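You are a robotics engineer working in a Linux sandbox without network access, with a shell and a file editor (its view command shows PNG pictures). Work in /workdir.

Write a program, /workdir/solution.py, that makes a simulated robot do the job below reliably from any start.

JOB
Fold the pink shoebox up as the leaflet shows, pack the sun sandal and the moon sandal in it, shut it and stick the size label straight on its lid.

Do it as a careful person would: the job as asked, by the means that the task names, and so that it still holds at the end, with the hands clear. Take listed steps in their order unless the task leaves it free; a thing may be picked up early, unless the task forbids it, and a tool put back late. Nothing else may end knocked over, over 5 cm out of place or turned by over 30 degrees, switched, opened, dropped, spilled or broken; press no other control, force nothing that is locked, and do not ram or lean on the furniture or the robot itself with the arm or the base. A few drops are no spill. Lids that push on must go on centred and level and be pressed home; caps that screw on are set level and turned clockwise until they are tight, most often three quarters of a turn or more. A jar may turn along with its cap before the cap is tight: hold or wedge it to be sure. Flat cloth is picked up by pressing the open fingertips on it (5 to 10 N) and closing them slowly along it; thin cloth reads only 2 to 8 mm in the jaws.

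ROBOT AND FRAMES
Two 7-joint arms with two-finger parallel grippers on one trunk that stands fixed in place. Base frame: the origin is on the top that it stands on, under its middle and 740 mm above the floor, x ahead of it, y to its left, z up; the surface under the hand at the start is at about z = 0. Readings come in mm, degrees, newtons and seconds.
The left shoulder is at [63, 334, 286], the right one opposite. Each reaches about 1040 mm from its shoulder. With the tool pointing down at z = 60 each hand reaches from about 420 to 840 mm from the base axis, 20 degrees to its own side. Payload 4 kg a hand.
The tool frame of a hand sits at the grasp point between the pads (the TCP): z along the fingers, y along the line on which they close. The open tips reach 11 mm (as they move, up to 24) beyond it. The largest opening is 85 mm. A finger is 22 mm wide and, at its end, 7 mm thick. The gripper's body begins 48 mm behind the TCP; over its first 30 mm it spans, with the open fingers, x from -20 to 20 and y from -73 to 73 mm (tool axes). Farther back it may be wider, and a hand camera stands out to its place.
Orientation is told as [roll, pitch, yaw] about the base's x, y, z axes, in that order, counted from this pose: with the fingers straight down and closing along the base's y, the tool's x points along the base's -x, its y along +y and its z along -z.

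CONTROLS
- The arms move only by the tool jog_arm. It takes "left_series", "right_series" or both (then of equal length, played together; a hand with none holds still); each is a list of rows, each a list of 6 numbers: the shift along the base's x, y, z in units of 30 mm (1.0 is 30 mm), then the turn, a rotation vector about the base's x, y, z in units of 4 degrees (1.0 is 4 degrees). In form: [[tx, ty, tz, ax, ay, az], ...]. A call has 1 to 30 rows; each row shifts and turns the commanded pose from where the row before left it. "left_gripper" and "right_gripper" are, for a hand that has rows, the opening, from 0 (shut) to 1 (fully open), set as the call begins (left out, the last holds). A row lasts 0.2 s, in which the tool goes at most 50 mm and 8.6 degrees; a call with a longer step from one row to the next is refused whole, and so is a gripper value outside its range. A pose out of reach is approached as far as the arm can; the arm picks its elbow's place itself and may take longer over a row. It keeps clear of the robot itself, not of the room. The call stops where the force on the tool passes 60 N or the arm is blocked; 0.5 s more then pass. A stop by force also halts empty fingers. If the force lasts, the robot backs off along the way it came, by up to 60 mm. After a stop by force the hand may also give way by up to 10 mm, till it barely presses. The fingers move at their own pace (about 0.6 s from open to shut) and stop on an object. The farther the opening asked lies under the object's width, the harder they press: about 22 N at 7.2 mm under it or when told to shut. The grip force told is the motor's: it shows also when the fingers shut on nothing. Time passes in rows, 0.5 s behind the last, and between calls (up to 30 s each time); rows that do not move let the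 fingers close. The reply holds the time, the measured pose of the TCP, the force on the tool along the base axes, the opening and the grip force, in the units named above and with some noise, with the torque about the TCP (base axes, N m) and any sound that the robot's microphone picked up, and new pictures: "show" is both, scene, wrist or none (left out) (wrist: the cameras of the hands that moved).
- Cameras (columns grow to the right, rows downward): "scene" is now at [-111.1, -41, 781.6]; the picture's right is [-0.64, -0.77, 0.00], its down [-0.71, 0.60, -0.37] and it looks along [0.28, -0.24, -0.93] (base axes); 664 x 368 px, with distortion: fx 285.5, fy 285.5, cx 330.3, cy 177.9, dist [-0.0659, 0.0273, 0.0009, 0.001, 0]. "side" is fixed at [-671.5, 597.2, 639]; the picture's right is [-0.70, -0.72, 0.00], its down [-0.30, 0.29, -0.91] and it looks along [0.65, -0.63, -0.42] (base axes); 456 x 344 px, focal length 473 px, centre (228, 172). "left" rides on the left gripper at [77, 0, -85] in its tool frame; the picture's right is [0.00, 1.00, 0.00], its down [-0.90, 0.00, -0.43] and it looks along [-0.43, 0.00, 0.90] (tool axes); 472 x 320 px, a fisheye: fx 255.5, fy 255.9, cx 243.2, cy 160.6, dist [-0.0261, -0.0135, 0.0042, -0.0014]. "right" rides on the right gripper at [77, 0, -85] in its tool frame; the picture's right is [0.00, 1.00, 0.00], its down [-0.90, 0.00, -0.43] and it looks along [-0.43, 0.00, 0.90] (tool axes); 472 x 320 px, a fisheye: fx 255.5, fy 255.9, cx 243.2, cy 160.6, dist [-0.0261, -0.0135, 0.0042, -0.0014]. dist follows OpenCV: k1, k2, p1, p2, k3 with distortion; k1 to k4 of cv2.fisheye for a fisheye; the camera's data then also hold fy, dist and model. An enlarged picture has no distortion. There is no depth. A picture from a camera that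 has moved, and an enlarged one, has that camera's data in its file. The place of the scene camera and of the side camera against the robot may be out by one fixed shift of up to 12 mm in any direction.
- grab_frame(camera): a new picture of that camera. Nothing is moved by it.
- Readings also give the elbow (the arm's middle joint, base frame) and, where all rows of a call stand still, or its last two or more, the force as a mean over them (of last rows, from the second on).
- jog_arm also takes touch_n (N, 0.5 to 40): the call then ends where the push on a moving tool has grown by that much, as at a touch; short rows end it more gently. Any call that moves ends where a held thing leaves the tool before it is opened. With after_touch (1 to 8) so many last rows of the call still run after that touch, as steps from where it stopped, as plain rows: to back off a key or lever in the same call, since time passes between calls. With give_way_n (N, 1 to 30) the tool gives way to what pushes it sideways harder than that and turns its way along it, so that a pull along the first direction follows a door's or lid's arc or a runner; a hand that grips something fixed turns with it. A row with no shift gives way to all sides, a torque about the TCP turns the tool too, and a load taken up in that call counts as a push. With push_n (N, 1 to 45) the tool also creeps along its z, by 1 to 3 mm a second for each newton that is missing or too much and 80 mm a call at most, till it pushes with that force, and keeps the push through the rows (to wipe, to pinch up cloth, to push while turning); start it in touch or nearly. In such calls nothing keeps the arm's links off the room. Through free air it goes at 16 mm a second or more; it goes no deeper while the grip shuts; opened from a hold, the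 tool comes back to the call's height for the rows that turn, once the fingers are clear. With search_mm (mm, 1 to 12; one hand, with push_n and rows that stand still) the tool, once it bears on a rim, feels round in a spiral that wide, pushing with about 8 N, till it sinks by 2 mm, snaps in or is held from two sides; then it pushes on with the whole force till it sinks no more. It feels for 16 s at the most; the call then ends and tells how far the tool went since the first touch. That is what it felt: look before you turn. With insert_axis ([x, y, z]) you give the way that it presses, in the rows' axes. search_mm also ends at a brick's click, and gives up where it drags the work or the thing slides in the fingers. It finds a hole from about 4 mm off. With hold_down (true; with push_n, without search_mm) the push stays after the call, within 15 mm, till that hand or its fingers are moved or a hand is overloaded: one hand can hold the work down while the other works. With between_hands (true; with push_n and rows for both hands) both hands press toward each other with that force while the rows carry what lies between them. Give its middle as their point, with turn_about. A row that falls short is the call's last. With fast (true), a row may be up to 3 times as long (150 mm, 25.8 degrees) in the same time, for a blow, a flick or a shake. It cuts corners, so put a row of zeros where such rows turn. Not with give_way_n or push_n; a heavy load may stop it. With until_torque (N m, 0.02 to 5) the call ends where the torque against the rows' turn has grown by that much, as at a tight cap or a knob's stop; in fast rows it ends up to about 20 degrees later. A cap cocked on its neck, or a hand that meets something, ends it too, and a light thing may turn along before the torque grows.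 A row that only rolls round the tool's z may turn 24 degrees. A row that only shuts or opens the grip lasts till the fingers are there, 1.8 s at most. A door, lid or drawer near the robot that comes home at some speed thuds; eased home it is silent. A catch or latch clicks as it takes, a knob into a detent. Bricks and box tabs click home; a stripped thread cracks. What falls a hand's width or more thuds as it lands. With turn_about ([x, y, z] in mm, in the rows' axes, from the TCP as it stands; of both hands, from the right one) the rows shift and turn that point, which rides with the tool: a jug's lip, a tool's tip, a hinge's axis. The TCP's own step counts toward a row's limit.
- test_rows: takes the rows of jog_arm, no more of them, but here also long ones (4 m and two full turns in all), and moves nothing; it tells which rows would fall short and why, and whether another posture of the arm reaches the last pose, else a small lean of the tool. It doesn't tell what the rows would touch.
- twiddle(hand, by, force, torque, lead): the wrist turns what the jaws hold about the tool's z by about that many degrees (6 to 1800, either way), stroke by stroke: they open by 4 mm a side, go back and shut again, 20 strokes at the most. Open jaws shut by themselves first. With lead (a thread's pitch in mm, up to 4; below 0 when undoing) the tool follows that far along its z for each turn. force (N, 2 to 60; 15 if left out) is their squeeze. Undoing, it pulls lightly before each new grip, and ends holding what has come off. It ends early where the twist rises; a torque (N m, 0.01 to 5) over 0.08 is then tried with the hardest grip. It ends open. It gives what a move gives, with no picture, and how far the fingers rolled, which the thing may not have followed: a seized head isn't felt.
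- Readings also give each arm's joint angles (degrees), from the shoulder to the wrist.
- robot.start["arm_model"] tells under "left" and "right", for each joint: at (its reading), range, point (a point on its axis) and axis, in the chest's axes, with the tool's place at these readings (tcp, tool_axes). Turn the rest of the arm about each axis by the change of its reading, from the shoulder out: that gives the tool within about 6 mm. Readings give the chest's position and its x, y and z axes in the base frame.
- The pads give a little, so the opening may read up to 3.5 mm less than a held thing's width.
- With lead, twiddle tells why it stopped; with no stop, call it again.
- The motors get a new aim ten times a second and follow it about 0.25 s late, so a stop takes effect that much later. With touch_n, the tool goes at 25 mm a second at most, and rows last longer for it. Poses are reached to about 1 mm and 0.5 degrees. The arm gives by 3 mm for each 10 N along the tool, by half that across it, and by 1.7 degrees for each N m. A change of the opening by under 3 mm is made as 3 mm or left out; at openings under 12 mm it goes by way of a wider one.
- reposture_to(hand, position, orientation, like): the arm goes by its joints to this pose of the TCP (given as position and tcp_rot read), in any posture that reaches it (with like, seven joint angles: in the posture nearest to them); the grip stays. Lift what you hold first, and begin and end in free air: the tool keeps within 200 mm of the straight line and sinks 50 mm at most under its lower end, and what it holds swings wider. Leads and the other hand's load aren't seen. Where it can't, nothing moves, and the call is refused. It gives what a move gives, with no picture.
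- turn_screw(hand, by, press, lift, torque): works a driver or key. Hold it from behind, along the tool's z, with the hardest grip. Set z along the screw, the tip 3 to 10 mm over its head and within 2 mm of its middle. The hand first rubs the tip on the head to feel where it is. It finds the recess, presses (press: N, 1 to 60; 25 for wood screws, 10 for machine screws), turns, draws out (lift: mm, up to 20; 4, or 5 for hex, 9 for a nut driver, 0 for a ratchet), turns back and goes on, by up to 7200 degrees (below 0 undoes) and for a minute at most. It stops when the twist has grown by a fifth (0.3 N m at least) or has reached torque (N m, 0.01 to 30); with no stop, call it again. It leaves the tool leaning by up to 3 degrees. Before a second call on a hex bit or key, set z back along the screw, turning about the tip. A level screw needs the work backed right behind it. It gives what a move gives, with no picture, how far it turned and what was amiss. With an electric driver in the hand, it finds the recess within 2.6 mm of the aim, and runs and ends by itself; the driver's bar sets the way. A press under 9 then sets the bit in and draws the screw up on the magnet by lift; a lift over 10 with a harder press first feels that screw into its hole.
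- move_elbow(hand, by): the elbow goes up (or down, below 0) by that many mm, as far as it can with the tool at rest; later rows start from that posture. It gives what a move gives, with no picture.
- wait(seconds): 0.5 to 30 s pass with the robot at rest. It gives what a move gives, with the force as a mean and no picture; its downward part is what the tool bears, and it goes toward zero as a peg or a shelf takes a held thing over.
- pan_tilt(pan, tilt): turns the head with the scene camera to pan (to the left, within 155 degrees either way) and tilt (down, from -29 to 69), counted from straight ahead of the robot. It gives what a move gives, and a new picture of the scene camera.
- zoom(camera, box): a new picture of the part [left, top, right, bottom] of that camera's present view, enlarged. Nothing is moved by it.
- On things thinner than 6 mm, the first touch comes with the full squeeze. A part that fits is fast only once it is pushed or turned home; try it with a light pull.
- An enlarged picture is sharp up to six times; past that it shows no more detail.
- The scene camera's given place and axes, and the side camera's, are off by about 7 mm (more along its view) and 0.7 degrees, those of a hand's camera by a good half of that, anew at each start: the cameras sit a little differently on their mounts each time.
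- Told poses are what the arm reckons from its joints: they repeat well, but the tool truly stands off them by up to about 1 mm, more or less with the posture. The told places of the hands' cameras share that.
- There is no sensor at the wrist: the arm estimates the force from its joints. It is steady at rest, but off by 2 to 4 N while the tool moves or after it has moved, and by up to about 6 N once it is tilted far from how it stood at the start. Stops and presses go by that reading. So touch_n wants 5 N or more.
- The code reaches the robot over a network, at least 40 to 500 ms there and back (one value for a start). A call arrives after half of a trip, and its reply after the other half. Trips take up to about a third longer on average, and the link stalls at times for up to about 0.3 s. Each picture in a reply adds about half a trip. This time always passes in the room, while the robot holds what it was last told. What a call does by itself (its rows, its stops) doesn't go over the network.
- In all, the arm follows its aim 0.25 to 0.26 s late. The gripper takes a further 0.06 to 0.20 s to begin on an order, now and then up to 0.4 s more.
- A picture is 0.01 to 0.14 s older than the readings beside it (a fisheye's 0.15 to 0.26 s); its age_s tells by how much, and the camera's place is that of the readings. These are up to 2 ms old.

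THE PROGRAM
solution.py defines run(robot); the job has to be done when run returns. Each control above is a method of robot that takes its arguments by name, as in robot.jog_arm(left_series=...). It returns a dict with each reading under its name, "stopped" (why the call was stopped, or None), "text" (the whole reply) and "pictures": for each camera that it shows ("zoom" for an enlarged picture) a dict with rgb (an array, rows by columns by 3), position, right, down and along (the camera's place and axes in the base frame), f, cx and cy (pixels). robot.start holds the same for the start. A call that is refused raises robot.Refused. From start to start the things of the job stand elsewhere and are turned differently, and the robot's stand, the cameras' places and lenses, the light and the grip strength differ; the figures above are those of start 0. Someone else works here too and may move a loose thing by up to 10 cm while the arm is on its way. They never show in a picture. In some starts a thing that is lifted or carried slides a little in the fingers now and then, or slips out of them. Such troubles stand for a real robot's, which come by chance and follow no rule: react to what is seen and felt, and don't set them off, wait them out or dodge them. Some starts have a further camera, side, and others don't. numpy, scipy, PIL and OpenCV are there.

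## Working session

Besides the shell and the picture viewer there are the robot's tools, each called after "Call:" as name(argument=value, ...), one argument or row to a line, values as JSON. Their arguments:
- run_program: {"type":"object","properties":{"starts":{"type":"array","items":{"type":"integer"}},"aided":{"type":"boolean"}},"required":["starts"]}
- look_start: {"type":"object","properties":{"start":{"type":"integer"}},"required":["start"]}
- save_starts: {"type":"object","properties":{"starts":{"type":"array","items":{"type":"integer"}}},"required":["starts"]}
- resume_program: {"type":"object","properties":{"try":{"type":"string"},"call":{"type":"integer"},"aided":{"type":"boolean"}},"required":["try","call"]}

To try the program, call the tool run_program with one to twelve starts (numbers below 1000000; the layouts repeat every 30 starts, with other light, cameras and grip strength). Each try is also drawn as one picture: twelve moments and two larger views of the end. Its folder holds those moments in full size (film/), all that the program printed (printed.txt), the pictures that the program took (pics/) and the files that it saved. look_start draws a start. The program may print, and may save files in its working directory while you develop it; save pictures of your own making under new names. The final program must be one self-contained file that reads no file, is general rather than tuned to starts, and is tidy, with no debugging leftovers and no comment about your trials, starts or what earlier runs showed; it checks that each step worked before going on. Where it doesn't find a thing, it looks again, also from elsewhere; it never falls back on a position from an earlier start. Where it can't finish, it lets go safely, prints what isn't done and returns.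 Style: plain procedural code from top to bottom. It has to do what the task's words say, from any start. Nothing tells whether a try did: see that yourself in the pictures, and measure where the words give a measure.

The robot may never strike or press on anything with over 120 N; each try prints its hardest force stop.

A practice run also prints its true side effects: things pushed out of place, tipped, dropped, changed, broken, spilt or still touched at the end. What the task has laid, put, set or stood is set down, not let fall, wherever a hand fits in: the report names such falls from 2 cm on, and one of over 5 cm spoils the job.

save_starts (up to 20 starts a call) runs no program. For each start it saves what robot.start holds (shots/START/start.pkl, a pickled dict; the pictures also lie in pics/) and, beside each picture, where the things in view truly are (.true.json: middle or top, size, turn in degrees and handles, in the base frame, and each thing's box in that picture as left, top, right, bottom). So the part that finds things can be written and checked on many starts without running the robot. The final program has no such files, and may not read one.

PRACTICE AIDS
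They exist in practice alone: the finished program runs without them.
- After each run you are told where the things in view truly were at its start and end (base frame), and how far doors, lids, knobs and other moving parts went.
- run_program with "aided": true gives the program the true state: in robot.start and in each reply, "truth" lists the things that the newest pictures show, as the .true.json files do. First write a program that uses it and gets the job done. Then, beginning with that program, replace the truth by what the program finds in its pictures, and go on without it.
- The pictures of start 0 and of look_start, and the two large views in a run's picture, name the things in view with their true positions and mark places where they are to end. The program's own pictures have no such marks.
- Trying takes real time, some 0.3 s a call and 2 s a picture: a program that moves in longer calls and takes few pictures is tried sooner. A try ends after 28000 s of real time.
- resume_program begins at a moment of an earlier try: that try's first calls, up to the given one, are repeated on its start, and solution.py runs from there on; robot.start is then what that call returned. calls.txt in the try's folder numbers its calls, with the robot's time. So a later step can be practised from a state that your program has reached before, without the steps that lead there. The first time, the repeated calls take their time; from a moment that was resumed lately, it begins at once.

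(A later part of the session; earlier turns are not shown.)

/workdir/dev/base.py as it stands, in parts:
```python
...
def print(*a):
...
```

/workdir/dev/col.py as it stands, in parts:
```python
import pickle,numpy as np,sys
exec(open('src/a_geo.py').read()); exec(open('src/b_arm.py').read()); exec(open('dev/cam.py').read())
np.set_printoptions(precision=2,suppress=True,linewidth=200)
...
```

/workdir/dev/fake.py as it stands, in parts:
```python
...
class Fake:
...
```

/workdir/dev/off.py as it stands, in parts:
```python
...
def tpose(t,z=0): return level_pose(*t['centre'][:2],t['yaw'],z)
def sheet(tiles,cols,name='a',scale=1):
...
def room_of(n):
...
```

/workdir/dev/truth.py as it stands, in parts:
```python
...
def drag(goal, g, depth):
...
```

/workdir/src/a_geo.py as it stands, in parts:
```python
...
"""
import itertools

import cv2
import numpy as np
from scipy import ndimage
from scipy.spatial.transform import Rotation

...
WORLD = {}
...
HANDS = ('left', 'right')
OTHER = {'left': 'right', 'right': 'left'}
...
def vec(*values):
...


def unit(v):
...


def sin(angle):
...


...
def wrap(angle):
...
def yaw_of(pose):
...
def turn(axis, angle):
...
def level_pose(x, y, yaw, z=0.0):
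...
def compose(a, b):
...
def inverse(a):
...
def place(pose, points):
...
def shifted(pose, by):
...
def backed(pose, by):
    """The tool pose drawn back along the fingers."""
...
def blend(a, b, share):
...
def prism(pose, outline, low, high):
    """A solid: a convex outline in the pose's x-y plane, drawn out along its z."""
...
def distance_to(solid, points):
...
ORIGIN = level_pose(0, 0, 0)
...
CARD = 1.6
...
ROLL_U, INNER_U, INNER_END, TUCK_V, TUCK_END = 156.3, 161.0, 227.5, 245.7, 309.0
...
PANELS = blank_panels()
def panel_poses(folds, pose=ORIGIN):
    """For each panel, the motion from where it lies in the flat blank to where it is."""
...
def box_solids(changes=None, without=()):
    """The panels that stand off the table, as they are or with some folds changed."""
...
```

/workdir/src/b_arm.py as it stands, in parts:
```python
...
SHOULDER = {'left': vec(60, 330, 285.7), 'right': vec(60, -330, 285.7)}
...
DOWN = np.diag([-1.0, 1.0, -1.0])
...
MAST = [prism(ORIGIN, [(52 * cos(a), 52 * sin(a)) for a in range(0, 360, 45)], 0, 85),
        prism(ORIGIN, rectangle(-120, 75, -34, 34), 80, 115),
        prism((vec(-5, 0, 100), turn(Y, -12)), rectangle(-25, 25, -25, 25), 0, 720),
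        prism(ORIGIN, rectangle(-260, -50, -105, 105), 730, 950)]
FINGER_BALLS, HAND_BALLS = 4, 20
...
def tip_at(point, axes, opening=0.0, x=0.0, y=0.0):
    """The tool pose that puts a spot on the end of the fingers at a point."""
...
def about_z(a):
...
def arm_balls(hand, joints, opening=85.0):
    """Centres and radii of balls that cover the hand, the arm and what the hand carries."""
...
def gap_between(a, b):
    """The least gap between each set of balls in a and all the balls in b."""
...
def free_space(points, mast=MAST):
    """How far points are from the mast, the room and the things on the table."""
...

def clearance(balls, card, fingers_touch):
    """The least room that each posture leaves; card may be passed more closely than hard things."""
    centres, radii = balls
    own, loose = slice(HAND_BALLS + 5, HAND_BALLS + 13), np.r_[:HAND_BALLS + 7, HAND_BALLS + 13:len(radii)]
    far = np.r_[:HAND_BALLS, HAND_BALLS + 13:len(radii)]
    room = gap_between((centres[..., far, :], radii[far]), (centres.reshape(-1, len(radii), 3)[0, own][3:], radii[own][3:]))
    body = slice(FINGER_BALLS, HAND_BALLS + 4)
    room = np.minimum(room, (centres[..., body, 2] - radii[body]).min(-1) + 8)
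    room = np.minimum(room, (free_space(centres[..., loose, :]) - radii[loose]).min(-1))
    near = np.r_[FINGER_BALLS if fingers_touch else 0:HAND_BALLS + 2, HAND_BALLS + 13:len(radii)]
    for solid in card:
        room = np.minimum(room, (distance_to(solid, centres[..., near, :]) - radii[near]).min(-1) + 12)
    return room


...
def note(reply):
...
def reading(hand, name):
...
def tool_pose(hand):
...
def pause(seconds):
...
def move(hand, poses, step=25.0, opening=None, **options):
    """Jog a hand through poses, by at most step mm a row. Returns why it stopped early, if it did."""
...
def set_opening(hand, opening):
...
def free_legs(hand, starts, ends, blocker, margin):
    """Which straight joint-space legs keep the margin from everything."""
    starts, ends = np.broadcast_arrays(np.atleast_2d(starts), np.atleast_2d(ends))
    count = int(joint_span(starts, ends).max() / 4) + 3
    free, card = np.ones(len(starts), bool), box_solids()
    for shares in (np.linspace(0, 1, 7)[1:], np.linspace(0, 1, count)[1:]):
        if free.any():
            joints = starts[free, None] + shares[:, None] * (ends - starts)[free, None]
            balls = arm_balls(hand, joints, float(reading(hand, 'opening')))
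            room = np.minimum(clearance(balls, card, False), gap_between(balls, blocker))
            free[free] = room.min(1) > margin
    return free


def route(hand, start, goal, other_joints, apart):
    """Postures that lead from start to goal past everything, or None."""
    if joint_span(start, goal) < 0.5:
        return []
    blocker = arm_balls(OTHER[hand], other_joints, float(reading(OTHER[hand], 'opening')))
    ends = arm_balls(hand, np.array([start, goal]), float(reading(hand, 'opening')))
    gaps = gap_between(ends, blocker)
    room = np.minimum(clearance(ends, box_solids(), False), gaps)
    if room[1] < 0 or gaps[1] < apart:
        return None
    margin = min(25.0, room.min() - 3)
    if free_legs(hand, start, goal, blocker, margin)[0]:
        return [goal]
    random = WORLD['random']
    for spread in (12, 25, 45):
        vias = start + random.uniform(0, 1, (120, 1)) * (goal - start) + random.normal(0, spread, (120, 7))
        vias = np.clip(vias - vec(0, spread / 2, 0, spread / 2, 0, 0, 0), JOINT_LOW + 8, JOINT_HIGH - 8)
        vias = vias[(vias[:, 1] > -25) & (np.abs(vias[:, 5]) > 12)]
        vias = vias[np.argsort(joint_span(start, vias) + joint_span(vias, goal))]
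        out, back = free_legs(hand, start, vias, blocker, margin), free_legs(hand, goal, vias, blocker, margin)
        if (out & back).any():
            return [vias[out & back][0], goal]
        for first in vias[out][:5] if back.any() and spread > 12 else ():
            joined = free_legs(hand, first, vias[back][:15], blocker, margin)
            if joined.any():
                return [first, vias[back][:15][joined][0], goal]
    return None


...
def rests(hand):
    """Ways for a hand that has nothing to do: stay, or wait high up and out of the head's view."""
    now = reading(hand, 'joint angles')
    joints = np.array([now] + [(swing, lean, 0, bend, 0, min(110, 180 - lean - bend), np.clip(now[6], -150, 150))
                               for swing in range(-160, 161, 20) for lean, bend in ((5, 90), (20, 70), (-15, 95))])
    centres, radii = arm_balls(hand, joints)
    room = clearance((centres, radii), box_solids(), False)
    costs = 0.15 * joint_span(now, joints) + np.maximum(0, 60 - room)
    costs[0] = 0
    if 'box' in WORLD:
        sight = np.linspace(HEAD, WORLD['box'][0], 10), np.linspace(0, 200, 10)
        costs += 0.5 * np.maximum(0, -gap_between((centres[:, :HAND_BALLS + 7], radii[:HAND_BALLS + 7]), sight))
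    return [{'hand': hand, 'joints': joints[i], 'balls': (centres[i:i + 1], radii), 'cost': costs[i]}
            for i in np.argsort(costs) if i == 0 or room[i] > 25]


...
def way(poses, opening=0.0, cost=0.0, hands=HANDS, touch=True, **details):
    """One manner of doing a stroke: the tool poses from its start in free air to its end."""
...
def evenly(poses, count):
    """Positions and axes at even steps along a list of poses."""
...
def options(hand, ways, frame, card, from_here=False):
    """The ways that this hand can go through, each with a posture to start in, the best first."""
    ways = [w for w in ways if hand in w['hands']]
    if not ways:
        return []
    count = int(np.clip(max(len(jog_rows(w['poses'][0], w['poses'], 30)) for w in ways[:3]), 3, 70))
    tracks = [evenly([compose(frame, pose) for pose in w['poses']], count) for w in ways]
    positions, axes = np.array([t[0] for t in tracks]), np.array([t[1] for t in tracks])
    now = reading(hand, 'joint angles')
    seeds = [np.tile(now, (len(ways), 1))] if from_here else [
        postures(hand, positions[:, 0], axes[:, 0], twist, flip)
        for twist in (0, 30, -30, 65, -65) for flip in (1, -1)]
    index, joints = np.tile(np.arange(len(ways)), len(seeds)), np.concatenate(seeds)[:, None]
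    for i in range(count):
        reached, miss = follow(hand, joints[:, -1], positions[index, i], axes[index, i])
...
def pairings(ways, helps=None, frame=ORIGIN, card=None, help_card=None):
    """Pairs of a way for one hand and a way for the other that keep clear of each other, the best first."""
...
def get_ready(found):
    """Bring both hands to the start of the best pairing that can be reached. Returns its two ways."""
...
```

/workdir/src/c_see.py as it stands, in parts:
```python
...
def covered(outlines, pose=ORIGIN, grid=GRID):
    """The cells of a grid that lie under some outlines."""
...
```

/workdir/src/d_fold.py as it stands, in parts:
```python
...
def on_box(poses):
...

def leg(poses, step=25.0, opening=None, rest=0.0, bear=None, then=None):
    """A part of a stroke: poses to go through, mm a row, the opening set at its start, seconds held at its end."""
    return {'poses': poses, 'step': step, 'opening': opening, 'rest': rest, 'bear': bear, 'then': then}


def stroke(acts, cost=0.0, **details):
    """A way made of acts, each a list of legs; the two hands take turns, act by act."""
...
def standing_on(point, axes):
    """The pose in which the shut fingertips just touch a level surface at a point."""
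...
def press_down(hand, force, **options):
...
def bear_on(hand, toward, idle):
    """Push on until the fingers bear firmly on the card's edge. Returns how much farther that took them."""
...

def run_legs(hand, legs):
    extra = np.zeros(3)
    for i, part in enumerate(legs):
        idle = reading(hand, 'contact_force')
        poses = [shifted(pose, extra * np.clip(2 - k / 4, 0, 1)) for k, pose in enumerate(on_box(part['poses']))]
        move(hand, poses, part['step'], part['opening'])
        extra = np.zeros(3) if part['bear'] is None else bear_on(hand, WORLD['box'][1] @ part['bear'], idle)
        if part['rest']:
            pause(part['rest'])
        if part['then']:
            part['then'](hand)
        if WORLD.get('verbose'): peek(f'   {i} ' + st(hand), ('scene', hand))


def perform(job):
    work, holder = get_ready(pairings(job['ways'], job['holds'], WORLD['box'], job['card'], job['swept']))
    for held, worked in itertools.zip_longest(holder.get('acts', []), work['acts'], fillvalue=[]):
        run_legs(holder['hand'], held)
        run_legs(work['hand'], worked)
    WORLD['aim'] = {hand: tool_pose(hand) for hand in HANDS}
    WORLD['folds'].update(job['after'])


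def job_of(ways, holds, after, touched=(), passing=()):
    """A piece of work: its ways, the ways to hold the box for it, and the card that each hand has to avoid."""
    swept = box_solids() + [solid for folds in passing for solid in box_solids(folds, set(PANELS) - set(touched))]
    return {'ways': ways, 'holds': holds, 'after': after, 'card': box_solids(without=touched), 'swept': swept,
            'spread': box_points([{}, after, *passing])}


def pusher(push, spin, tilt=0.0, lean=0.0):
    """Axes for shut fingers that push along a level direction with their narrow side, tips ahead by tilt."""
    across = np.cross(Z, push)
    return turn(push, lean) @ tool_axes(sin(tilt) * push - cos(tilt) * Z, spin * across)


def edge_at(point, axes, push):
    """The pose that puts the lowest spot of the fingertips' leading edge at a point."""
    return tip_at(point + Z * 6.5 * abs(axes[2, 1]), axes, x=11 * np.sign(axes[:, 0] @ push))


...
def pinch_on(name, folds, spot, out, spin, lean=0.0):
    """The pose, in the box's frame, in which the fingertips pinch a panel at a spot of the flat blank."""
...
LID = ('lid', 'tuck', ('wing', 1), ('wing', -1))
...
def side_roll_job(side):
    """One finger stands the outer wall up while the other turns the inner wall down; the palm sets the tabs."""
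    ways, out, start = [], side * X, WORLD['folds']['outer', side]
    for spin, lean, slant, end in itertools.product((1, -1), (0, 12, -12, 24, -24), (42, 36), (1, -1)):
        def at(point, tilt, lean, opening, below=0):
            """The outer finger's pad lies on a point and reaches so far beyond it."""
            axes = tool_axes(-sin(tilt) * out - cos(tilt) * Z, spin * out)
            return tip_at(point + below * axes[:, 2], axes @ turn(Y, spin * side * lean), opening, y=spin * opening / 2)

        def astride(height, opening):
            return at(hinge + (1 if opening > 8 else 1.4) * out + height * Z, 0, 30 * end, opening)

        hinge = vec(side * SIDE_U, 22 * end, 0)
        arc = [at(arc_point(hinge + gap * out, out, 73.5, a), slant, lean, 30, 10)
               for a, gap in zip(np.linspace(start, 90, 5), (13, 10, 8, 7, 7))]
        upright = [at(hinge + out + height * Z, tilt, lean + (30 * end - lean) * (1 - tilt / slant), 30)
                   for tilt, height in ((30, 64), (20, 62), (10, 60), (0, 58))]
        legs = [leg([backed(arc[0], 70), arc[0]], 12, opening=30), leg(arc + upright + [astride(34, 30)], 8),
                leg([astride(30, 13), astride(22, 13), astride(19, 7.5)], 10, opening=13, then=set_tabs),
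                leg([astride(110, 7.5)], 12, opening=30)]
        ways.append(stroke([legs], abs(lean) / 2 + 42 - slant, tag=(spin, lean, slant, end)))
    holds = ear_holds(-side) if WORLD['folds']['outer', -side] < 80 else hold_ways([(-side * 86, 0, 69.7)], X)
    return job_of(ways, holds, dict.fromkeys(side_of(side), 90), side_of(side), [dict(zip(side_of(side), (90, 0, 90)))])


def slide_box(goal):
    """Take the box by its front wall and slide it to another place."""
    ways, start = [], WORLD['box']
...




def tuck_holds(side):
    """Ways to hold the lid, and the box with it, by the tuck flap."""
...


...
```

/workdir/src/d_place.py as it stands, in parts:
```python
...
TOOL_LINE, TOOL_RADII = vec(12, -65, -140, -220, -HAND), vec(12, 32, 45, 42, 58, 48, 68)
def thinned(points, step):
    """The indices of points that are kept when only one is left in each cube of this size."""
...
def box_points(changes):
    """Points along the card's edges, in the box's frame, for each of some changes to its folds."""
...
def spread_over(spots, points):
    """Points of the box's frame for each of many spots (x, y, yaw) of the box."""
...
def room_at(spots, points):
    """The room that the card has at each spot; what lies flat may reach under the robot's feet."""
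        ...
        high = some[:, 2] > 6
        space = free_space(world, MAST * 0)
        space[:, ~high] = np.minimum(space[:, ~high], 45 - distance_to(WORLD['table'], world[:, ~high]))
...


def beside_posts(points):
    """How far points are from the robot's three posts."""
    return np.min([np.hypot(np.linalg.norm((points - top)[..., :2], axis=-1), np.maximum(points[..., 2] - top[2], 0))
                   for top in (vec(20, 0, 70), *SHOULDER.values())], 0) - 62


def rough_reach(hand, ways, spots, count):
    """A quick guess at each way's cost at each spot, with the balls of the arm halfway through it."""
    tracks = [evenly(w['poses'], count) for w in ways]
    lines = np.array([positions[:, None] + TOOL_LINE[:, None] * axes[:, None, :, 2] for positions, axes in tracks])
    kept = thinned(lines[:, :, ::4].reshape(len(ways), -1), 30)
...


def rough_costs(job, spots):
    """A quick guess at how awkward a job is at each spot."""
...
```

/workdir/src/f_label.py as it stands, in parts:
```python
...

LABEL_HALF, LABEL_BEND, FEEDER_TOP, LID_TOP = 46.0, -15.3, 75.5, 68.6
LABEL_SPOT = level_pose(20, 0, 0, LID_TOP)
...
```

```bash
cd /workdir && python3 - <<'E'
s=open('src/a_geo.py').read()
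s=s.replace("from scipy import ndimage\n","from scipy import ndimage, sparse\nfrom scipy.spatial import KDTree\n").replace("import itertools\n","import itertools\nfrom functools import partial\n")
open('src/a_geo.py','w').write(s)
s=open('src/d_place.py').read()
s=s.replace("""    tracks = [evenly(w['poses'], count) for w in ways]
""","""    ways = [w for w in ways if hand in w['hands']]
    if not ways:
        return np.zeros(0, int), np.zeros(0), np.zeros((0, count, len(TOOL_RADII), 3))
    tracks = [evenly(w['poses'], count) for w in ways]
""").replace("free_space(world, MAST * 0)","free_space(world, [])")
s+='''

SPOT_STEP, SPOT_SCALE = vec(20, 20, 10), vec(1, 1, 5)
LATTICE = np.stack(np.mgrid[-28:29, -28:29, -18:19], -1).reshape(-1, 3)


def box_spot():
    return vec(*WORLD['box'][0][:2], yaw_of(WORLD['box']))


def without_sandals(action, *arguments):
    """Work something out as if no sandal lay on the table."""
    solids = WORLD['solids']
    WORLD['solids'] = {name: solid for name, solid in solids.items() if name not in SANDALS}
    try:
        return action(*arguments)
    finally:
        WORLD['solids'] = solids


def travels():
    """The spots that the box can slide to, the length of the way to each, and the spot before it on that way."""
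    spots = box_spot() + LATTICE * SPOT_STEP
    room = room_at(spots, box_points([{}]))
    kept = room > min(0, room[len(room) // 2] - 12)
    a, b = KDTree(LATTICE[kept]).query_pairs(1.8, output_type='ndarray').T
    spots, room = spots[kept], room[kept]
    lengths = np.linalg.norm((spots[a] - spots[b]) * SPOT_SCALE, axis=1) * (1 + np.maximum(0, 40 - room[a] - room[b]) / 10)
    graph = sparse.csr_matrix((lengths, (a, b)), (len(spots),) * 2)
    return spots, *sparse.csgraph.dijkstra(graph, False, kept[:len(kept) // 2].sum(), True)


def path_to(goal):
    """Spots, from the present one on, between which the box can slide straight."""
    spots, far, before = travels()
    chain = [np.argmin(np.linalg.norm(wrap_spots(spots - goal) * SPOT_SCALE, axis=1) + 0.1 * far)]
    while before[chain[0]] >= 0:
        chain.insert(0, before[chain[0]])
    chain, points = list(spots[chain]), box_points([{}])
    chain.append(chain[-1] + wrap_spots(goal - chain[-1]))
    path = [chain.pop(0)]
    while chain:
        needs = np.minimum.accumulate(np.minimum(room_at(np.array(path[-1:] + chain), points), 18))[1:] - 4
        rooms = [room_at(np.linspace(path[-1], spot, 12), points).min() for spot in chain]
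        last = np.max(np.nonzero(rooms >= needs)[0], initial=0)
        path, chain = path + [chain[last]], chain[last + 1:]
    return np.array(path)


def wrap_spots(spots):
    return np.concatenate([spots[..., :2], wrap(spots[..., 2:])], -1)


def along_path(path, share, count):
    """Spots at even steps along the first share of a path."""
    marks = np.r_[0, np.cumsum(np.linalg.norm(np.diff(path, axis=0) * SPOT_SCALE, axis=1))]
    return np.stack([np.interp(np.linspace(0, share * marks[-1], count), marks, column) for column in path.T], -1)


def pairings_at(spot, task):
    """The pairings for a task if the box stood at a spot."""
    box, WORLD['box'] = WORLD['box'], level_pose(*spot)
    job = task()
    found = pairings(job['ways'], job['holds'], WORLD['box'], job['card'], job['swept'])
    WORLD['box'] = box
    return found


def find_spot(task, jobs):
    """A spot for a task that also suits the jobs after it for as long as may be, and the task's pairing there."""
    spots, far, _ = without_sandals(travels)
    costs = far / 40 + 12 * (far > 0) + np.where(without_sandals(room_at, spots, jobs[0]['spread']) > 6, 0, np.inf)
    chosen = np.argsort(costs + WORLD['random'].uniform(0, 50, len(costs)) * (far > 0))[:min(700, np.isfinite(costs).sum())]
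    spots, costs = spots[chosen], costs[chosen]
    costs += 15 * (room_at(spots, jobs[0]['spread']) < 6)
    lasting = np.arange(len(spots))
    for i, job in enumerate(jobs):
        room = without_sandals(room_at, spots[lasting], job['spread'])
        cost = without_sandals(rough_costs, job, spots[lasting]) + np.where(room > 6, np.maximum(0, 25 - room) / 2, np.inf)
        costs[lasting] += cost if i == 0 else np.minimum(0, cost - 45) / 3
        lasting = lasting[cost < 35]
        lasting = lasting[np.argsort(costs[lasting])[:250]]
    plans = []
    for _ in range(25):
        if len(plans) == 4 or not np.isfinite(costs).any():
            break
        best = np.argmin(costs)
        plans += [(costs[best] + pairing[0] / 2, spots[best], pairing)
                  for pairing in without_sandals(pairings_at, spots[best], task)[:1]]
        costs += 6 * (np.linalg.norm((spots - spots[best]) * SPOT_SCALE, axis=1) < 70)
        costs[best] = np.inf
    if not plans:
        raise RuntimeError('there is no place on the table where the hands can do it')
    return min(plans, key=lambda plan: plan[0])[1:]
'''
open('src/d_place.py','w').write(s)

s=open('src/d_fold.py').read()
a=s.index("def slide_box(goal)"); b=s.index("def tuck_holds")
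s=s[:a]+s[b:]
a=s.index("def run_legs"); b=s.index("def job_of")
s=s[:a]+'''def run_legs(hand, legs):
    """Go through some legs. Returns whether the hand got to their end."""
    extra = np.zeros(3)
    for part in legs:
        idle = reading(hand, 'contact_force')
        poses = [shifted(pose, extra * np.clip(2 - k / 4, 0, 1)) for k, pose in enumerate(on_box(part['poses']))]
        if move(hand, poses, part['step'], part['opening'], **({'touch_n': part['limit']} if part['limit'] else {})):
            return False
        extra = np.zeros(3) if part['bear'] is None else bear_on(hand, WORLD['box'][1] @ part['bear'], idle)
        if part['rest']:
            pause(part['rest'])
        if part['then']:
            part['then'](hand)
    return True


def draw_back(hand):
    """Let go of the card and take the hand off it."""
    WORLD['aim'][hand] = tool_pose(hand)
    set_opening(hand, max(25.0, float(reading(hand, 'opening'))))
    move(hand, [shifted(backed(tool_pose(hand), 80), 15 * Z)], 10)


def play(work, holder):
    """Let the two hands take turns at their acts; if one is stopped, both let go."""
    for held, worked in itertools.zip_longest(holder.get('acts', []), work['acts'], fillvalue=[]):
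        if not (run_legs(holder['hand'], held) and run_legs(work['hand'], worked)):
            for w in (work, holder):
                if 'acts' in w:
                    draw_back(w['hand'])
            break
    WORLD['aim'] = {hand: tool_pose(hand) for hand in HANDS}


def perform(task, found):
    """Get ready, look again, do the task if the box is still where it was, and look at what came of it."""
    work, holder = get_ready(found)
    if look_at_box() > 15:
        return
    job = task()
    for w, ways in ((work, job['ways']), (holder, job['holds'])):
        if ways:
            w['acts'] = ways[w['number']]['acts']
    play(work, holder)
    look_at_box(job['after'])


'''+s[b:]
s=s.replace("bear=None, then=None):","bear=None, then=None, limit=None):").replace("'bear': bear, 'then': then}","'bear': bear, 'then': then, 'limit': limit}")
s=s.replace("""    return {'ways': ways, 'holds': holds, 'after'""","""    for number, w in [*enumerate(ways), *enumerate(holds or [])]:
        w['number'] = number
    return {'do': perform, 'ways': ways, 'holds': holds, 'after'""")
s=s.replace("leg(arc + upright + [astride(34, 30)], 8),","leg(arc + upright + [astride(34, 30)], 8, limit=35),")
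open('src/d_fold.py','w').write(s)
E
cat > src/e_shift.py <<'E'
# ---------------------------------------------------------------- moving the box about

DRAG_RADIUS, DRAG_FORCE = 200.0, 12.0


def handles():
    """Pinches on standing card by which the box can be slid, each with a cost."""
    folds = WORLD['folds']
    if folds['front'] > 65 and folds['lid'] < 30:
        spots = [('front', (u, -98), -Y) for u in (35, -35)]
    elif folds['back'] < 10 and folds['tuck'] > 55:
        spots = [('tuck', (u, TUCK_END - 28), Y) for u in (0, 40, -40)]
    else:
        spots = []
    return [(pinch_on(name, {}, spot, out, spin, lean), abs(lean) / 3)
            for (name, spot, out), spin, lean in itertools.product(spots, (1, -1), (0, 15, -15, 30, -30, 42, -42))]


def slide_box(path):
    """Take the box by standing card and slide it along a path, or part of it. Returns whether a hand could."""
    for share in (1, 0.6, 0.3):
        spots, ways = along_path(path, share, 16), []
        for number, (grip, cost) in enumerate(handles()):
            poses = [compose(level_pose(*spot), grip) for spot in spots]
            ways.append(way([backed(poses[0], 70)] + poses + [backed(poses[-1], 70)], 40, cost, number=number, tag=share))
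        found = pairings(ways, card=[])
        if found:
            work, _ = get_ready(found)
            if look_at_box() < 15 and handles():
                spots += np.linspace(wrap_spots(box_spot() - spots[0]), 0, len(spots))
                poses = [compose(inverse(WORLD['box']), compose(level_pose(*spot), handles()[work['number']][0])) for spot in spots]
                if not run_legs(work['hand'], [leg([backed(poses[0], 70), poses[0]], opening=40), leg(poses[:1], opening=0),
                                               leg(poses, 15), leg(poses[-1:], opening=40), leg([backed(poses[-1], 70)])]):
                    draw_back(work['hand'])
                WORLD['box'] = level_pose(*spots[-1])
                look_at_box(doubt=10)
            return True
    return False


def dragged(spots, shifts, middle):
    """The spots that the box goes through when a finger draws spots on its card by these shifts."""
    tracks = [np.tile(box_spot(), (len(spots), 1))]
    for _ in range(6):
        axes = about_z(np.radians(tracks[-1][:, 2]))
        arms = (axes @ (spots - middle)[..., None])[..., 0]
        twists = np.cross(arms, shifts / 6)[:, 2] / (DRAG_RADIUS ** 2 + np.sum(arms ** 2, 1))
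        slips = ((axes - about_z(twists) @ axes) @ spots[..., None])[..., 0]
        tracks.append(tracks[-1] + shifts / 6 + slips + np.degrees(twists)[:, None] * Z)
    return np.stack(tracks, 1)


def good_drags(goal):
    """Drags that bring the box nearer to a spot, the best first: the place to press, the shift and the end."""
    poses, points = panel_poses(WORLD['folds']), box_points([{}])
    if WORLD['folds']['lid'] > 80:
        pads = vec(*itertools.product((-50, 0, 50), (-20, 20), [LID_TOP]))
    else:
        flats = [prism(ORIGIN, PANELS[name][3], -99, 99) for name in PANELS if np.abs(poses[name][0]).max() < 12]
        pads = vec(*itertools.product((-195, -125, -55, 0, 55, 125, 195), (-95, -25, 25, 95, 170, 215, 280), [CARD]))
        pads = pads[np.min([distance_to(flat, pads) for flat in flats], 0) < -20]
    middle, random = points.mean(0) * (1, 1, 0), WORLD['random']
    wanted = place(level_pose(*goal), pads) - place(WORLD['box'], pads)
    errors = lambda spots: np.hypot(np.linalg.norm(spread_over(spots, middle) - place(level_pose(*goal), middle), axis=1),
                                    7 * wrap(spots[:, 2] - goal[2]))
    now, drags = errors(box_spot()[None])[0], []
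    need = min(10, *room_at(np.array([box_spot(), goal]), points)) - 8
    for pad, shift in zip(pads, wanted):
        shifts = random.uniform(0.2, 1.4, (150, 1)) * shift + random.normal(0, now / 4, (150, 3)) * (1, 1, 0)
        tracks = dragged(np.tile(pad, (150, 1)), shifts, middle)
        free = room_at(tracks[:, 2::2].reshape(-1, 3), points).reshape(150, -1).min(1) > need
        left = np.where(free, errors(tracks[:, -1]) / now, np.inf)
        for best in {np.argmin(left), np.argmin(left + np.linalg.norm(shifts, axis=1) // 120)}:
            drags.append((left[best], pad, shifts[best], tracks[best, -1]))
    return [drag[1:] for drag in sorted(drags, key=lambda drag: drag[0]) if drag[0] < 0.93]


def drag_box(goal):
    """Press shut fingers on the card and draw it over the table toward a spot. Returns whether a hand could."""
    for pad, shift, end in good_drags(goal):
        ways = []
        for spin, tilt, lean in itertools.product((1, -1), (-15, 0, -30, 15), (0, 15, -15, 30, -30)):
            first = standing_on(place(WORLD['box'], pad), pusher(unit(shift), spin, tilt, lean))
            poses = [backed(first, 80), first, shifted(first, shift), backed(shifted(first, shift + 20 * Z), 90)]
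            ways.append(way(poses, 0, abs(tilt + 12) / 3 + abs(lean) / 3, touch=pad[2] > CARD, tag=(pad, spin, tilt, lean)))
        found = pairings(ways)
        if found:
            work, _ = get_ready(found)
            hand, poses = work['hand'], work['poses']
            if look_at_box() < 15:
                move(hand, [shifted(poses[1], 2 * Z)], opening=0)
                press_down(hand, DRAG_FORCE)
                move(hand, [shifted(WORLD['aim'][hand], shift)], 10, push_n=DRAG_FORCE, insert_axis=[0, 0, -1])
                share = (tool_pose(hand)[0] - poses[1][0]) @ shift / (shift @ shift)
                WORLD['aim'][hand] = tool_pose(hand)
                move(hand, [shifted(tool_pose(hand), 25 * Z), backed(shifted(tool_pose(hand), 25 * Z), 90)])
                WORLD['aim'][hand] = tool_pose(hand)
                WORLD['box'] = blend(WORLD['box'], level_pose(*end), share)
                look_at_box(doubt=10 + np.linalg.norm(shift) / 6)
            return True
    return False


def clear_sandals(spots, points, pairing):
    """Lay aside the sandals that are in the way of the card at some spots, or of the hands in a pairing."""
    swept = np.vstack([spread_over(spots, points).reshape(-1, 3), spread_over(spots, points / 2).reshape(-1, 3)])
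    balls = [(swept, np.full(len(swept), 6.0))]
    balls += [(w['balls'][0].reshape(-1, 3), np.resize(w['balls'][1], w['balls'][0].size // 3)) for w in pairing[1:]]
    centres, radii = (np.concatenate(part) for part in zip(*balls))
    low = centres[:, 2] - radii < 60
    for name in SANDALS:
        if name in WORLD['solids'] and (distance_to(WORLD['solids'][name], centres) - radii).min() < 14:
            lay_aside(name, (centres[low] * (1, 1, 0), radii[low]))


def settle_box(task, jobs):
    """See to it that the box stands where a task can be done. Returns the pairings for it there."""
    goal = None
    for attempt in range(12):
        here = box_spot()
        off = np.inf if goal is None else np.linalg.norm(wrap_spots(goal - here) * SPOT_SCALE)
        if (goal is None or off < 25 + 8 * attempt) and room_at(here[None], jobs[0]['spread'])[0] > 0:
            if goal is not None or rough_costs(jobs[0], here[None])[0] < 28:
                found = pairings_at(here, task)
                if found:
                    return found
        if goal is None or off < 8:
            goal, pairing = find_spot(task, jobs)
            clear_sandals(goal[None], jobs[0]['spread'], pairing)
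        if np.linalg.norm(wrap_spots(goal - box_spot()) * SPOT_SCALE) >= 8:
            path = without_sandals(path_to, goal)
            clear_sandals(along_path(path, 1, 20), box_points([{}]), pairing)
            if not (slide_box(path) or drag_box(path[1])):
                goal = None
    raise RuntimeError('the box does not come to a place where the hands can work on it')
E
cat > src/e_pack.py <<'E'
# ---------------------------------------------------------------- the sandals

SANDAL_BALLS = np.array([(x, 0, 14, 25) for x in (-42, -14, 14, 42)], float)
NOTHING = np.zeros((0, 4))


def note_sandal(name, pose):
    WORLD['things'][name] = pose
    WORLD['solids'].pop(name, None)
    if not packed(name):
        WORLD['solids'][name] = prism(pose, SANDAL, 0, 28)


def packed(name):
    u, v, _ = place(inverse(WORLD['box']), WORLD['things'][name][0])
    return WORLD['folds']['outer', -1] > 80 and abs(u) < 60 and abs(v) < 50


def take_ways():
    """Ways to take a sandal across its waist, in its own frame."""
    ways = []
    for spin, lean in itertools.product((0, 180), (0, 15, -15, 30, -30, 45, -45)):
        grip = tip_at(vec(0, 0, 9 + 8 * sin(abs(lean))), turn(Y, lean) @ turn(Z, spin) @ DOWN, 43)
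        ways.append(way([backed(grip, 90), grip, shifted(grip, 70 * Z)], 62, abs(lean) / 3, grip=grip, tag=(spin, lean)))
    return ways


def takes_of(name):
    """The best option for each grip in which a hand can take a sandal from where it lies."""
    solid, takes = WORLD['solids'].pop(name, None), []
    for hand, take in itertools.product(HANDS, take_ways()):
        takes += [{**take, 'hands': (hand,), 'cost': found['cost']}
                  for found in options(hand, [take], WORLD['things'][name], box_solids())[:1]]
    if solid:
        WORLD['solids'][name] = solid
    return takes


def put_ways(takes, spots, height):
    """Ways to set a sandal down at one of some spots, each a pose and a cost."""
    return [way([shifted(pose, height * spot[1][:, 2]), pose], 52, cost + take['cost'], take['hands'],
                take=take, spot=spot, tag=take['tag'])
            for take in takes for spot, cost in spots for pose in [compose(spot, take['grip'])]]


def carry(name, puts, found, in_box):
    """Take a sandal and set it down in one of some ways. It may be left elsewhere, so look for it afterward."""
    take, start = found[0][1]['take'], WORLD['things'][name]
    WORLD['solids'].pop(name, None)
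    hand = get_ready(pairings([take], frame=start))[0]['hand']
    if not glance(name, hand) or np.linalg.norm(WORLD['things'][name][0] - start[0]) > 20:
        return
    WORLD['solids'].pop(name, None)
    poses = [compose(WORLD['things'][name], pose) for pose in take['poses']]
    move(hand, poses[:2], 15, 62)
    set_opening(hand, 28)
    pause(0.5)
    move(hand, poses[2:], 15)
    if reading(hand, 'opening') < 32:
        return
    WORLD['load'][hand] = np.c_[place(inverse(take['grip']), SANDAL_BALLS[:, :3]), SANDAL_BALLS[:, 3]]
    frame = WORLD['box'] if in_box else ORIGIN
    put = get_ready(pairings([put for put in puts if put['take'] is take], frame=frame, card=[]))[0]
    if in_box:
        look_at_box()
        frame = WORLD['box']
    poses = [compose(frame, pose) for pose in put['poses']]
    move(hand, poses, 10)
    WORLD['load'][hand] = NOTHING
    set_opening(hand, float(reading(hand, 'opening')) + 9)
    move(hand, poses[:1], 10)
    WORLD['things'][name] = compose(frame, put['spot'])


def lay_aside(name, busy):
    """Carry a sandal to a free spot on the table, away from some balls."""
    for _ in range(4):
        grid = GRID[::6, ::6].reshape(-1, 3)
        grid = grid[(distance_to(WORLD['table'], grid) < -85) & (beside_posts(grid) > 80) & (free_space(grid) > 85)]
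        reach = np.linalg.norm((grid[:, None] - list(SHOULDER.values()))[..., :2], axis=-1)
        gaps = gap_between((grid[:, None], 0), busy)
        costs = (np.maximum(0, 220 - gaps) / 4 + np.maximum(0, np.abs(reach - 470) - 150).sum(1) / 20
                 + np.where(gaps > 85, 0, np.inf))
        order = [i for i in np.argsort(costs) if np.isfinite(costs[i])]
        takes, found = takes_of(name), []
        for i in np.array(order, int)[thinned(grid[order], 90)][:20]:
            puts = put_ways(takes, [((grid[i] + Z, turn(Z, yaw)), 0) for yaw in range(0, 360, 45)], 70)
            found = pairings(puts)
            if found:
                carry(name, puts, found, False)
                break
        seek(name)
        if not found or gap_between((WORLD['things'][name][0][None], 0), busy) > 60:
            return


def pack_job(name):
    """The first sandal is set down in the middle, the second on its inner edge in the lane that is left."""
    bed = (vec(0, 0, 5), np.eye(3)) if name == SANDALS[0] else (vec(0, -23, 11), turn(X, -16))
    beds = [(compose(bed, level_pose(0, 0, yaw)), 0) for yaw in (0, 180)]
    takes = [take for take in takes_of(name) if take['grip'][1][2, 2] < -0.9]
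    return {**job_of(put_ways(takes, beds, 130), None, {name: 1}, set(PANELS) - set(LID)), 'do': pack}


def pack(task, found):
    name = task.args[0]
    carry(name, [pairing[1] for pairing in found], found, True)
    seek(name)
    WORLD['folds'][name] = packed(name)


def nudge_job():
    """The open fingers push the first sandal over to the back wall."""
    ways = []
    for spin, tilt, lean in itertools.product((1, -1), (0, -12, -24), (0, 12, -12)):
        poses = [standing_on(vec(0, v, 7 + 25 * sin(abs(lean))), pusher(Y, spin, tilt, lean)) for v in (-42, 2, -12)]
        legs = [leg([backed(poses[0], 90), poses[0]], 15, opening=45), leg(poses[1:], 6), leg([backed(poses[2], 110)])]
        ways.append(stroke([legs], abs(tilt + 12) / 3 + abs(lean) / 2, tag=(spin, tilt, lean)))
    return job_of(ways, None, {'nudged': 1}, set(PANELS) - set(LID))
E
cat > src/g_main.py <<'E'
# ---------------------------------------------------------------- the job

def next_task():
    """What has to be done next, by how far the box has come, or None."""
    folds = WORLD['folds']
    if folds['back'] < 55:
        return tuck_lift_job if folds['tuck'] < 45 and folds['back'] < 10 else back_wall_job
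    if folds['front'] < 65:
        return front_wall_job
    for side, wall in itertools.product((1, -1), ('front', 'back')):
        if folds['outer', side] < 80 and folds[wall + ' ear', side] < 62:
            return partial(ear_job, wall, side)
    for side in (1, -1):
        if folds['outer', side] < 80:
            return partial(side_crease_job if folds['outer', side] < 25 else side_roll_job, side)
    if not folds['sun sandal']:
        return partial(pack_job, 'sun sandal')
    if not folds['moon sandal']:
        return partial(pack_job, 'moon sandal') if folds['nudged'] else nudge_job
    for side in (1, -1):
        if folds['wing', side] < 80 and folds['lid'] < 55:
            return partial(wing_job, side)
    if folds['lid'] < 86:
        return raise_lid_job if folds['lid'] < 0 else tuck_in_job if folds['lid'] < 58 else press_lid_job
    return None


def coming_jobs():
    """The next few jobs, each as it will be if those before it go well."""
    folds, jobs = dict(WORLD['folds']), []
    while len(jobs) < 8 and next_task():
        jobs.append(next_task()())
        WORLD['folds'].update(jobs[-1]['after'])
    WORLD['folds'] = folds
    return jobs


def work():
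    for _ in range(60):
        task = next_task()
        if not task:
            return
        jobs = coming_jobs()
        jobs[0]['do'](task, settle_box(task, jobs))
E
cat > dev/dry.py <<'E'
# kinematic dry run of the whole flow on a stored layout: python3 dev/dry.py [-v] starts
exec(open('dev/off.py').read())
sys.path.insert(0,'dev'); from fake import Fake
import traceback
for f_ in ('e_shift','e_pack','f_label','g_main'): exec(compile(open(f'/workdir/src/{f_}.py').read(),f_,'exec'))
V='-v' in sys.argv; OUT=[]
def log(*a):
    if V or '!!!' in str(a[0]): print(*a)
def peek(*a): pass
def st(h): return ''
def look_at_box(expected={},doubt=4): WORLD['folds'].update(expected); return 0
def glance(name,hand): return True
def seek(name):
    if name in SANDALS: note_sandal(name,WORLD['things'][name])
def label_in_hand(hand,grip): return grip
def nm(t): return (t.func.__name__[:-4]+''.join(str(a)[:2] for a in t.args)) if hasattr(t,'func') else t.__name__[:-4]
_settle=settle_box
def settle_box(task,jobs):
    WORLD['task']=nm(task); f=_settle(task,jobs); OUT.append(f'{f[0][0]:.0f}'); log(nm(task),box_spot().round(),round(f[0][0]),[(w['hand'],w.get('tag')) for w in f[0][1:]],f"t{WORLD['robot'].t:.0f} cpu{time.time()-t0:.0f}"); return f
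def wrapf(name,letter):
    g=globals()[name]
    def f(*a):
        r=g(*a); OUT.append(letter+('!' if r is False else '')); log('   ',name,r[0] if name=='find_spot' else WORLD['things'][a[0]][0] if name=='lay_aside' else (r,box_spot().round())); return r
    globals()[name]=f
for a in (('drag_box','D'),('lay_aside','P'),('find_spot','F')): wrapf(*a)
_sl=slide_box
def slide_box(p):
    r=_sl(p)
    if r or handles(): OUT.append('S' if r else 'S!'); log('    slide',r,box_spot().round())
    return r
for n in [int(a) for a in sys.argv[1:] if a.isdigit()]:
    T=room_of(n); t0=time.time(); OUT.clear()
    r=Fake(globals(),n); WORLD.update(robot=r,things={}); note(r.start); WORLD['aim']={h:tool_pose(h) for h in HANDS}
    WORLD['folds'].update(dict.fromkeys(SANDALS+('nudged','labelled','rubbed'),0)); WORLD['things']['size label']=WORLD['label']
    if 'note_label' in globals(): note_label(WORLD['label'])
    for k in SANDALS: note_sandal(k,compose(tpose(T[k]),level_pose(0,0,90)))
    try: work(); e='ok'
    except Exception as x:
        e=f"FAIL {WORLD.get('task')} {x}"
        if V or not isinstance(x,RuntimeError): traceback.print_exc(-4)
    print(n,e,' '.join(OUT),f't{r.t:.0f} cpu{time.time()-t0:.0f}',flush=True)
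E
sed -i 's/^LABEL_HALF, LABEL_BEND, FEEDER_TOP, LID_TOP = 46.0, -15.3, 75.5, 68.6/LABEL_HALF, LABEL_BEND, LID_TOP = 46.0, -15.3, 68.6/' src/f_label.py
sed -i "/if lack >= 1: log/d" src/d_fold.py
export OPENBLAS_NUM_THREADS=1; python3 dev/dry.py -v 5 2>&1 | cut -c1-200
```

```text
Traceback (most recent call last):
  File "/workdir/dev/dry.py", line 23, in f
    r=g(*a); OUT.append(letter+('!' if r is False else '')); log('   ',name,r[0] if name=='find_spot' else WORLD['things'][a[0]][0] if name=='lay_aside' else (r,box_spot().round())); return r
  File "e_pack", line 90, in lay_aside
  File "e_pack", line 50, in carry
  File "b_arm", line 388, in get_ready
RuntimeError: the hands find no way to the work
tuck_lift [ 270. -400.  -24.] 55 [('left', (1, 12)), ('right', ((0, 150), 120, -40))] t0 cpu1
back_wall [ 270. -400.  -24.] 54 [('left', (1, 15, 30)), ('right', ((0, -28), 90, -28))] t37 cpu2
front_wall [ 270. -400.  -24.] 76 [('right', (1, 25)), ('left', ((0, 35), 270, -15))] t85 cpu2
earfr1 [ 270. -400.  -24.] 45 [('right', (1, 0)), ('left', ((-125, 0), 240, -15))] t122 cpu3
    find_spot [ 350. -360.  -54.]
5 FAIL earba1 the hands find no way to the work 55 54 76 45 F t154 cpu6
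```

```bash
cd /workdir && sed -n 50p src/e_pack.py; python3 - <<'E'
s=open('dev/dry.py').read()
s=s.replace("for n in [int","""_gr=get_ready
def get_ready(f):
    try: return _gr(f)
    except RuntimeError:
        log('   no route',len(f),[(reading(h,'joint angles').round(), round(float(clearance(arm_balls(h,reading(h,'joint angles'),float(reading(h,'opening'))),box_solids(),False)))) for h in HANDS],[(w['hand'],w['joints'].round(),round(float(clearance(arm_balls(w['hand'],w['joints'],float(reading(w['hand'],'opening'))),box_solids(),False)))) for p in f[:1] for w in p[1:]]); raise
for n in [int""")
open('dev/dry.py','w').write(s)
E
export OPENBLAS_NUM_THREADS=1; python3 dev/dry.py -v 5 2>&1 | cut -c1-400 | grep "no route"
```

```text
    hand = get_ready(pairings([take], frame=start))[0]['hand']
   no route 0 [(array([  74.,   55.,    0.,   53.,  -15.,   67., -104.]), 84), (array([ -83.,   45.,  -86.,  127., -129.,  -61.,   35.]), 56)] []
```

```bash
cd /workdir && python3 - <<'E'
s=open('src/b_arm.py').read()
a=s.index("def clearance("); b=s.index("    body = slice(")
s=s[:a]+'''def beside_post(hand, points):
    """How far points are from the post that an arm stands on."""
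    off = points - SHOULDER[hand]
    return np.sqrt(off[..., 0] ** 2 + off[..., 1] ** 2 + np.maximum(off[..., 2], 0) ** 2) - 58


def clearance(hand, balls, card, fingers_touch):
    """The least room that each posture leaves; card may be passed more closely than hard things."""
    centres, radii = np.float32(balls[0]), np.float32(balls[1])
    loose, far = np.r_[:HAND_BALLS + 7, HAND_BALLS + 13:len(radii)], np.r_[:HAND_BALLS, HAND_BALLS + 13:len(radii)]
    room = np.minimum((beside_post(hand, centres[..., far, :]) - radii[far]).min(-1),
                      (beside_post(OTHER[hand], centres[..., loose, :]) - radii[loose]).min(-1) - 8)
'''+s[b:]
s=s.replace("clearance(balls, card, False)","clearance(hand, balls, card, False)").replace("clearance(ends,","clearance(hand, ends,").replace("clearance((centres, radii)","clearance(hand, (centres, radii)")
open('src/b_arm.py','w').write(s)
s=open('src/d_place.py').read()
a=s.index("    return np.min([np.hypot(np.linalg.norm((points - top)"); b=s.index("def rough_reach")
s=s[:a]+"    return np.min([beside_post(hand, points) for hand in HANDS] + [distance_to(solid, points) for solid in MAST], 0)\n\n\n"+s[b:]
open('src/d_place.py','w').write(s)
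s=open('dev/dry.py').read()
s=s.replace("clearance(arm_balls(h,","clearance(h,arm_balls(h,").replace("clearance(arm_balls(w","clearance(w['hand'],arm_balls(w")
open('dev/dry.py','w').write(s)
E
cat > dry.sh <<'E'
#!/bin/bash
cd /workdir; export OPENBLAS_NUM_THREADS=1 OMP_NUM_THREADS=1
echo "$@" | xargs -n1 -P2 python3 dev/dry.py 2>&1 | cut -c1-220
E
chmod +x dry.sh; python3 dev/dry.py -v 5 2>&1 | cut -c1-200
```

```text
Traceback (most recent call last):
  File "/workdir/dev/dry.py", line 42, in <module>
    try: work(); e='ok'
         ~~~~^^
  File "g_main", line 44, in work
    e=f"FAIL {WORLD.get('task')} {x}"
                        ^^^^^^^^^^^^^
  File "/workdir/dev/dry.py", line 19, in settle_box
    WORLD['task']=nm(task); f=_settle(task,jobs); OUT.append(f'{f[0][0]:.0f}'); log(nm(task),box_spot().round(),round(f[0][0]),[(w['hand'],w.get('tag')) for w in f[0][1:]],f"t{WORLD['robot'].t:.0f} cp
                              ~~~~~~~^^^^^^^^^^^
  File "e_shift", line 135, in settle_box
RuntimeError: the box does not come to a place where the hands can work on it
tuck_lift [ 270. -400.  -24.] 55 [('left', (1, 12)), ('right', ((0, 150), 120, -40))] t0 cpu1
back_wall [ 270. -400.  -24.] 54 [('left', (1, 15, 30)), ('right', ((0, -28), 90, -28))] t37 cpu1
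front_wall [ 270. -400.  -24.] 76 [('right', (1, 25)), ('left', ((0, 35), 270, -15))] t85 cpu2
earfr1 [ 270. -400.  -24.] 46 [('right', (1, 0)), ('left', ((-45, 0), 90, 28))] t122 cpu3
earba1 [ 270. -400.  -24.] 71 [('right', (1, 15)), ('left', ((-45, 0), 120, 28))] t155 cpu3
    find_spot [ 370. -320.  -64.]
    lay_aside [291. -60.   0.]
    lay_aside [291. -60.   0.]
    lay_aside [ 152. -174.    0.]
    slide True [ 370. -320.  -64.]
earfr-1 [ 370. -320.  -64.] 11 [('left', (-1, 0)), ('right', ((125, 0), 180, -15))] t328 cpu11
earba-1 [ 370. -320.  -64.] 10 [('left', (1, 0)), ('right', ((125, 0), 180, -15))] t355 cpu12
side_crease1 [ 370. -320.  -64.] 43 [('right', (1, 0)), ('left', ((-40, 0), 300, -15))] t382 cpu13
side_roll1 [ 370. -320.  -64.] 50 [('right', (-1, 0, 42, -1)), ('left', (1, 0))] t426 cpu14
    find_spot [ 310. -320.  -84.]
    lay_aside [291. -60.   0.]
    lay_aside [291. -60.   0.]
    slide True [ 310. -320.  -84.]
    find_spot [ 310. -320.  -84.]
    lay_aside [291. -60.   0.]
    find_spot [ 310. -320.  -84.]
    lay_aside [291. -60.   0.]
    find_spot [ 310. -320.  -84.]
    lay_aside [291. -60.   0.]
    find_spot [ 310. -320.  -84.]
    lay_aside [291. -60.   0.]
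    find_spot [ 310. -320.  -84.]
    lay_aside [291. -60.   0.]
    find_spot [ 310. -320.  -84.]
    lay_aside [291. -60.   0.]
    find_spot [ 310. -320.  -84.]
    lay_aside [291. -60.   0.]
    find_spot [ 310. -320.  -84.]
    lay_aside [291. -60.   0.]
    find_spot [ 310. -320.  -84.]
    lay_aside [291. -60.   0.]
    find_spot [ 310. -320.  -84.]
    lay_aside [291. -60.   0.]
    find_spot [ 310. -320.  -84.]
    lay_aside [291. -60.   0.]
5 FAIL side_crease-1 the box does not come to a place where the hands can work on it 55 54 76 46 71 F P P P S 11 10 43 50 F P P S F P F P F P F P F P F P F P F P F P F P F P t866 cpu61
```

```bash
cd /workdir && cat > dev/t6.py <<'E'
exec(open('dev/off.py').read())
for f_ in ('e_shift','e_pack','f_label','g_main'): exec(compile(open(f'/workdir/src/{f_}.py').read(),f_,'exec'))
tiles=[]
for n in range(30):
    T=room_of(n); WORLD['things']={}
    for k in SANDALS: note_sandal(k,compose(tpose(T[k]),level_pose(0,0,90)))
    print(n,*[''.join(f"{h[0]}{sum(t['hands'][0]==h for t in ts)}/{sum(t['hands'][0]==h and abs(t['tag'][1])<20 for t in ts)}" for h in HANDS) for k in SANDALS for ts in [takes_of(k)]],end=' | ')
    if n not in (0,2,4,5,11,26,19,9): continue
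    im=np.zeros(GRID.shape,np.uint8); im[covered([WORLD['table']['outline']],WORLD['table']['pose'])]=50; im[(free_space(GRID+5*Z)<=0)&(im[...,0]>0)]=130
    im[(distance_to(WORLD['table'], GRID) < -70) & (beside_posts(GRID) > 60) & (free_space(GRID) > 60)]=(40,90,40)
    im[covered([p[3] for p in PANELS.values()],WORLD['box'])]+=np.uint8((90,20,60))
    for k in SANDALS: im[covered([SANDAL],WORLD['things'][k])]=(255,0,0)
    im[beside_posts(GRID+20*Z)<0]=220
    im=np.ascontiguousarray(im.transpose(1,0,2)[::-1,::-1][110:400,100:440]); cv2.putText(im,f'{n}',(5,25),0,.9,(255,255,0),2); tiles.append(im)
sheet(tiles,4)
E
python3 dev/t6.py
```

```text
0 l6/4r12/6 l8/6r8/6 | 1 l6/2r0/0 l7/5r4/2 | 2 l12/6r0/0 l6/2r5/5 | 3 l14/6r10/6 l0/0r2/2 | 4 l4/2r6/4 l8/6r12/6 | 5 l11/6r8/6 l7/4r5/2 | 6 l5/3r5/3 l8/6r4/4 | 7 l4/2r7/5 l11/6r11/6 | 8 l12/6r4/0 l10/6r14/6 | 9 l6/2r10/4 l8/4r14/6 | 10 l10/6r8/4 l12/6r8/6 | 11 l8/5r6/3 l6/6r4/4 | 12 l6/4r6/4 l8/6r6/4 | 13 l2/0r0/0 l8/6r6/4 | 14 l4/0r8/4 l10/6r12/6 | 15 l6/6r4/4 l6/6r4/4 | 16 l6/2r0/0 l4/2r7/5 | 17 l6/2r0/0 l8/6r6/6 | 18 l4/4r2/2 l8/6r6/6 | 19 l8/4r9/6 l2/0r4/0 | 20 l3/0r7/4 l8/4r14/6 | 21 l10/6r8/4 l8/6r6/4 | 22 l8/2r4/0 l4/2r6/4 | 23 l8/5r1/1 l8/6r6/4 | 24 l12/6r8/4 l8/6r6/4 | 25 l4/2r4/2 l8/6r6/4 | 26 l4/4r0/0 l10/6r8/4 | 27 l12/6r8/4 l8/6r6/4 | 28 l6/2r0/0 l6/6r4/4 | 29 l4/4r0/0 l8/6r6/4 | (580, 1360, 3)
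```

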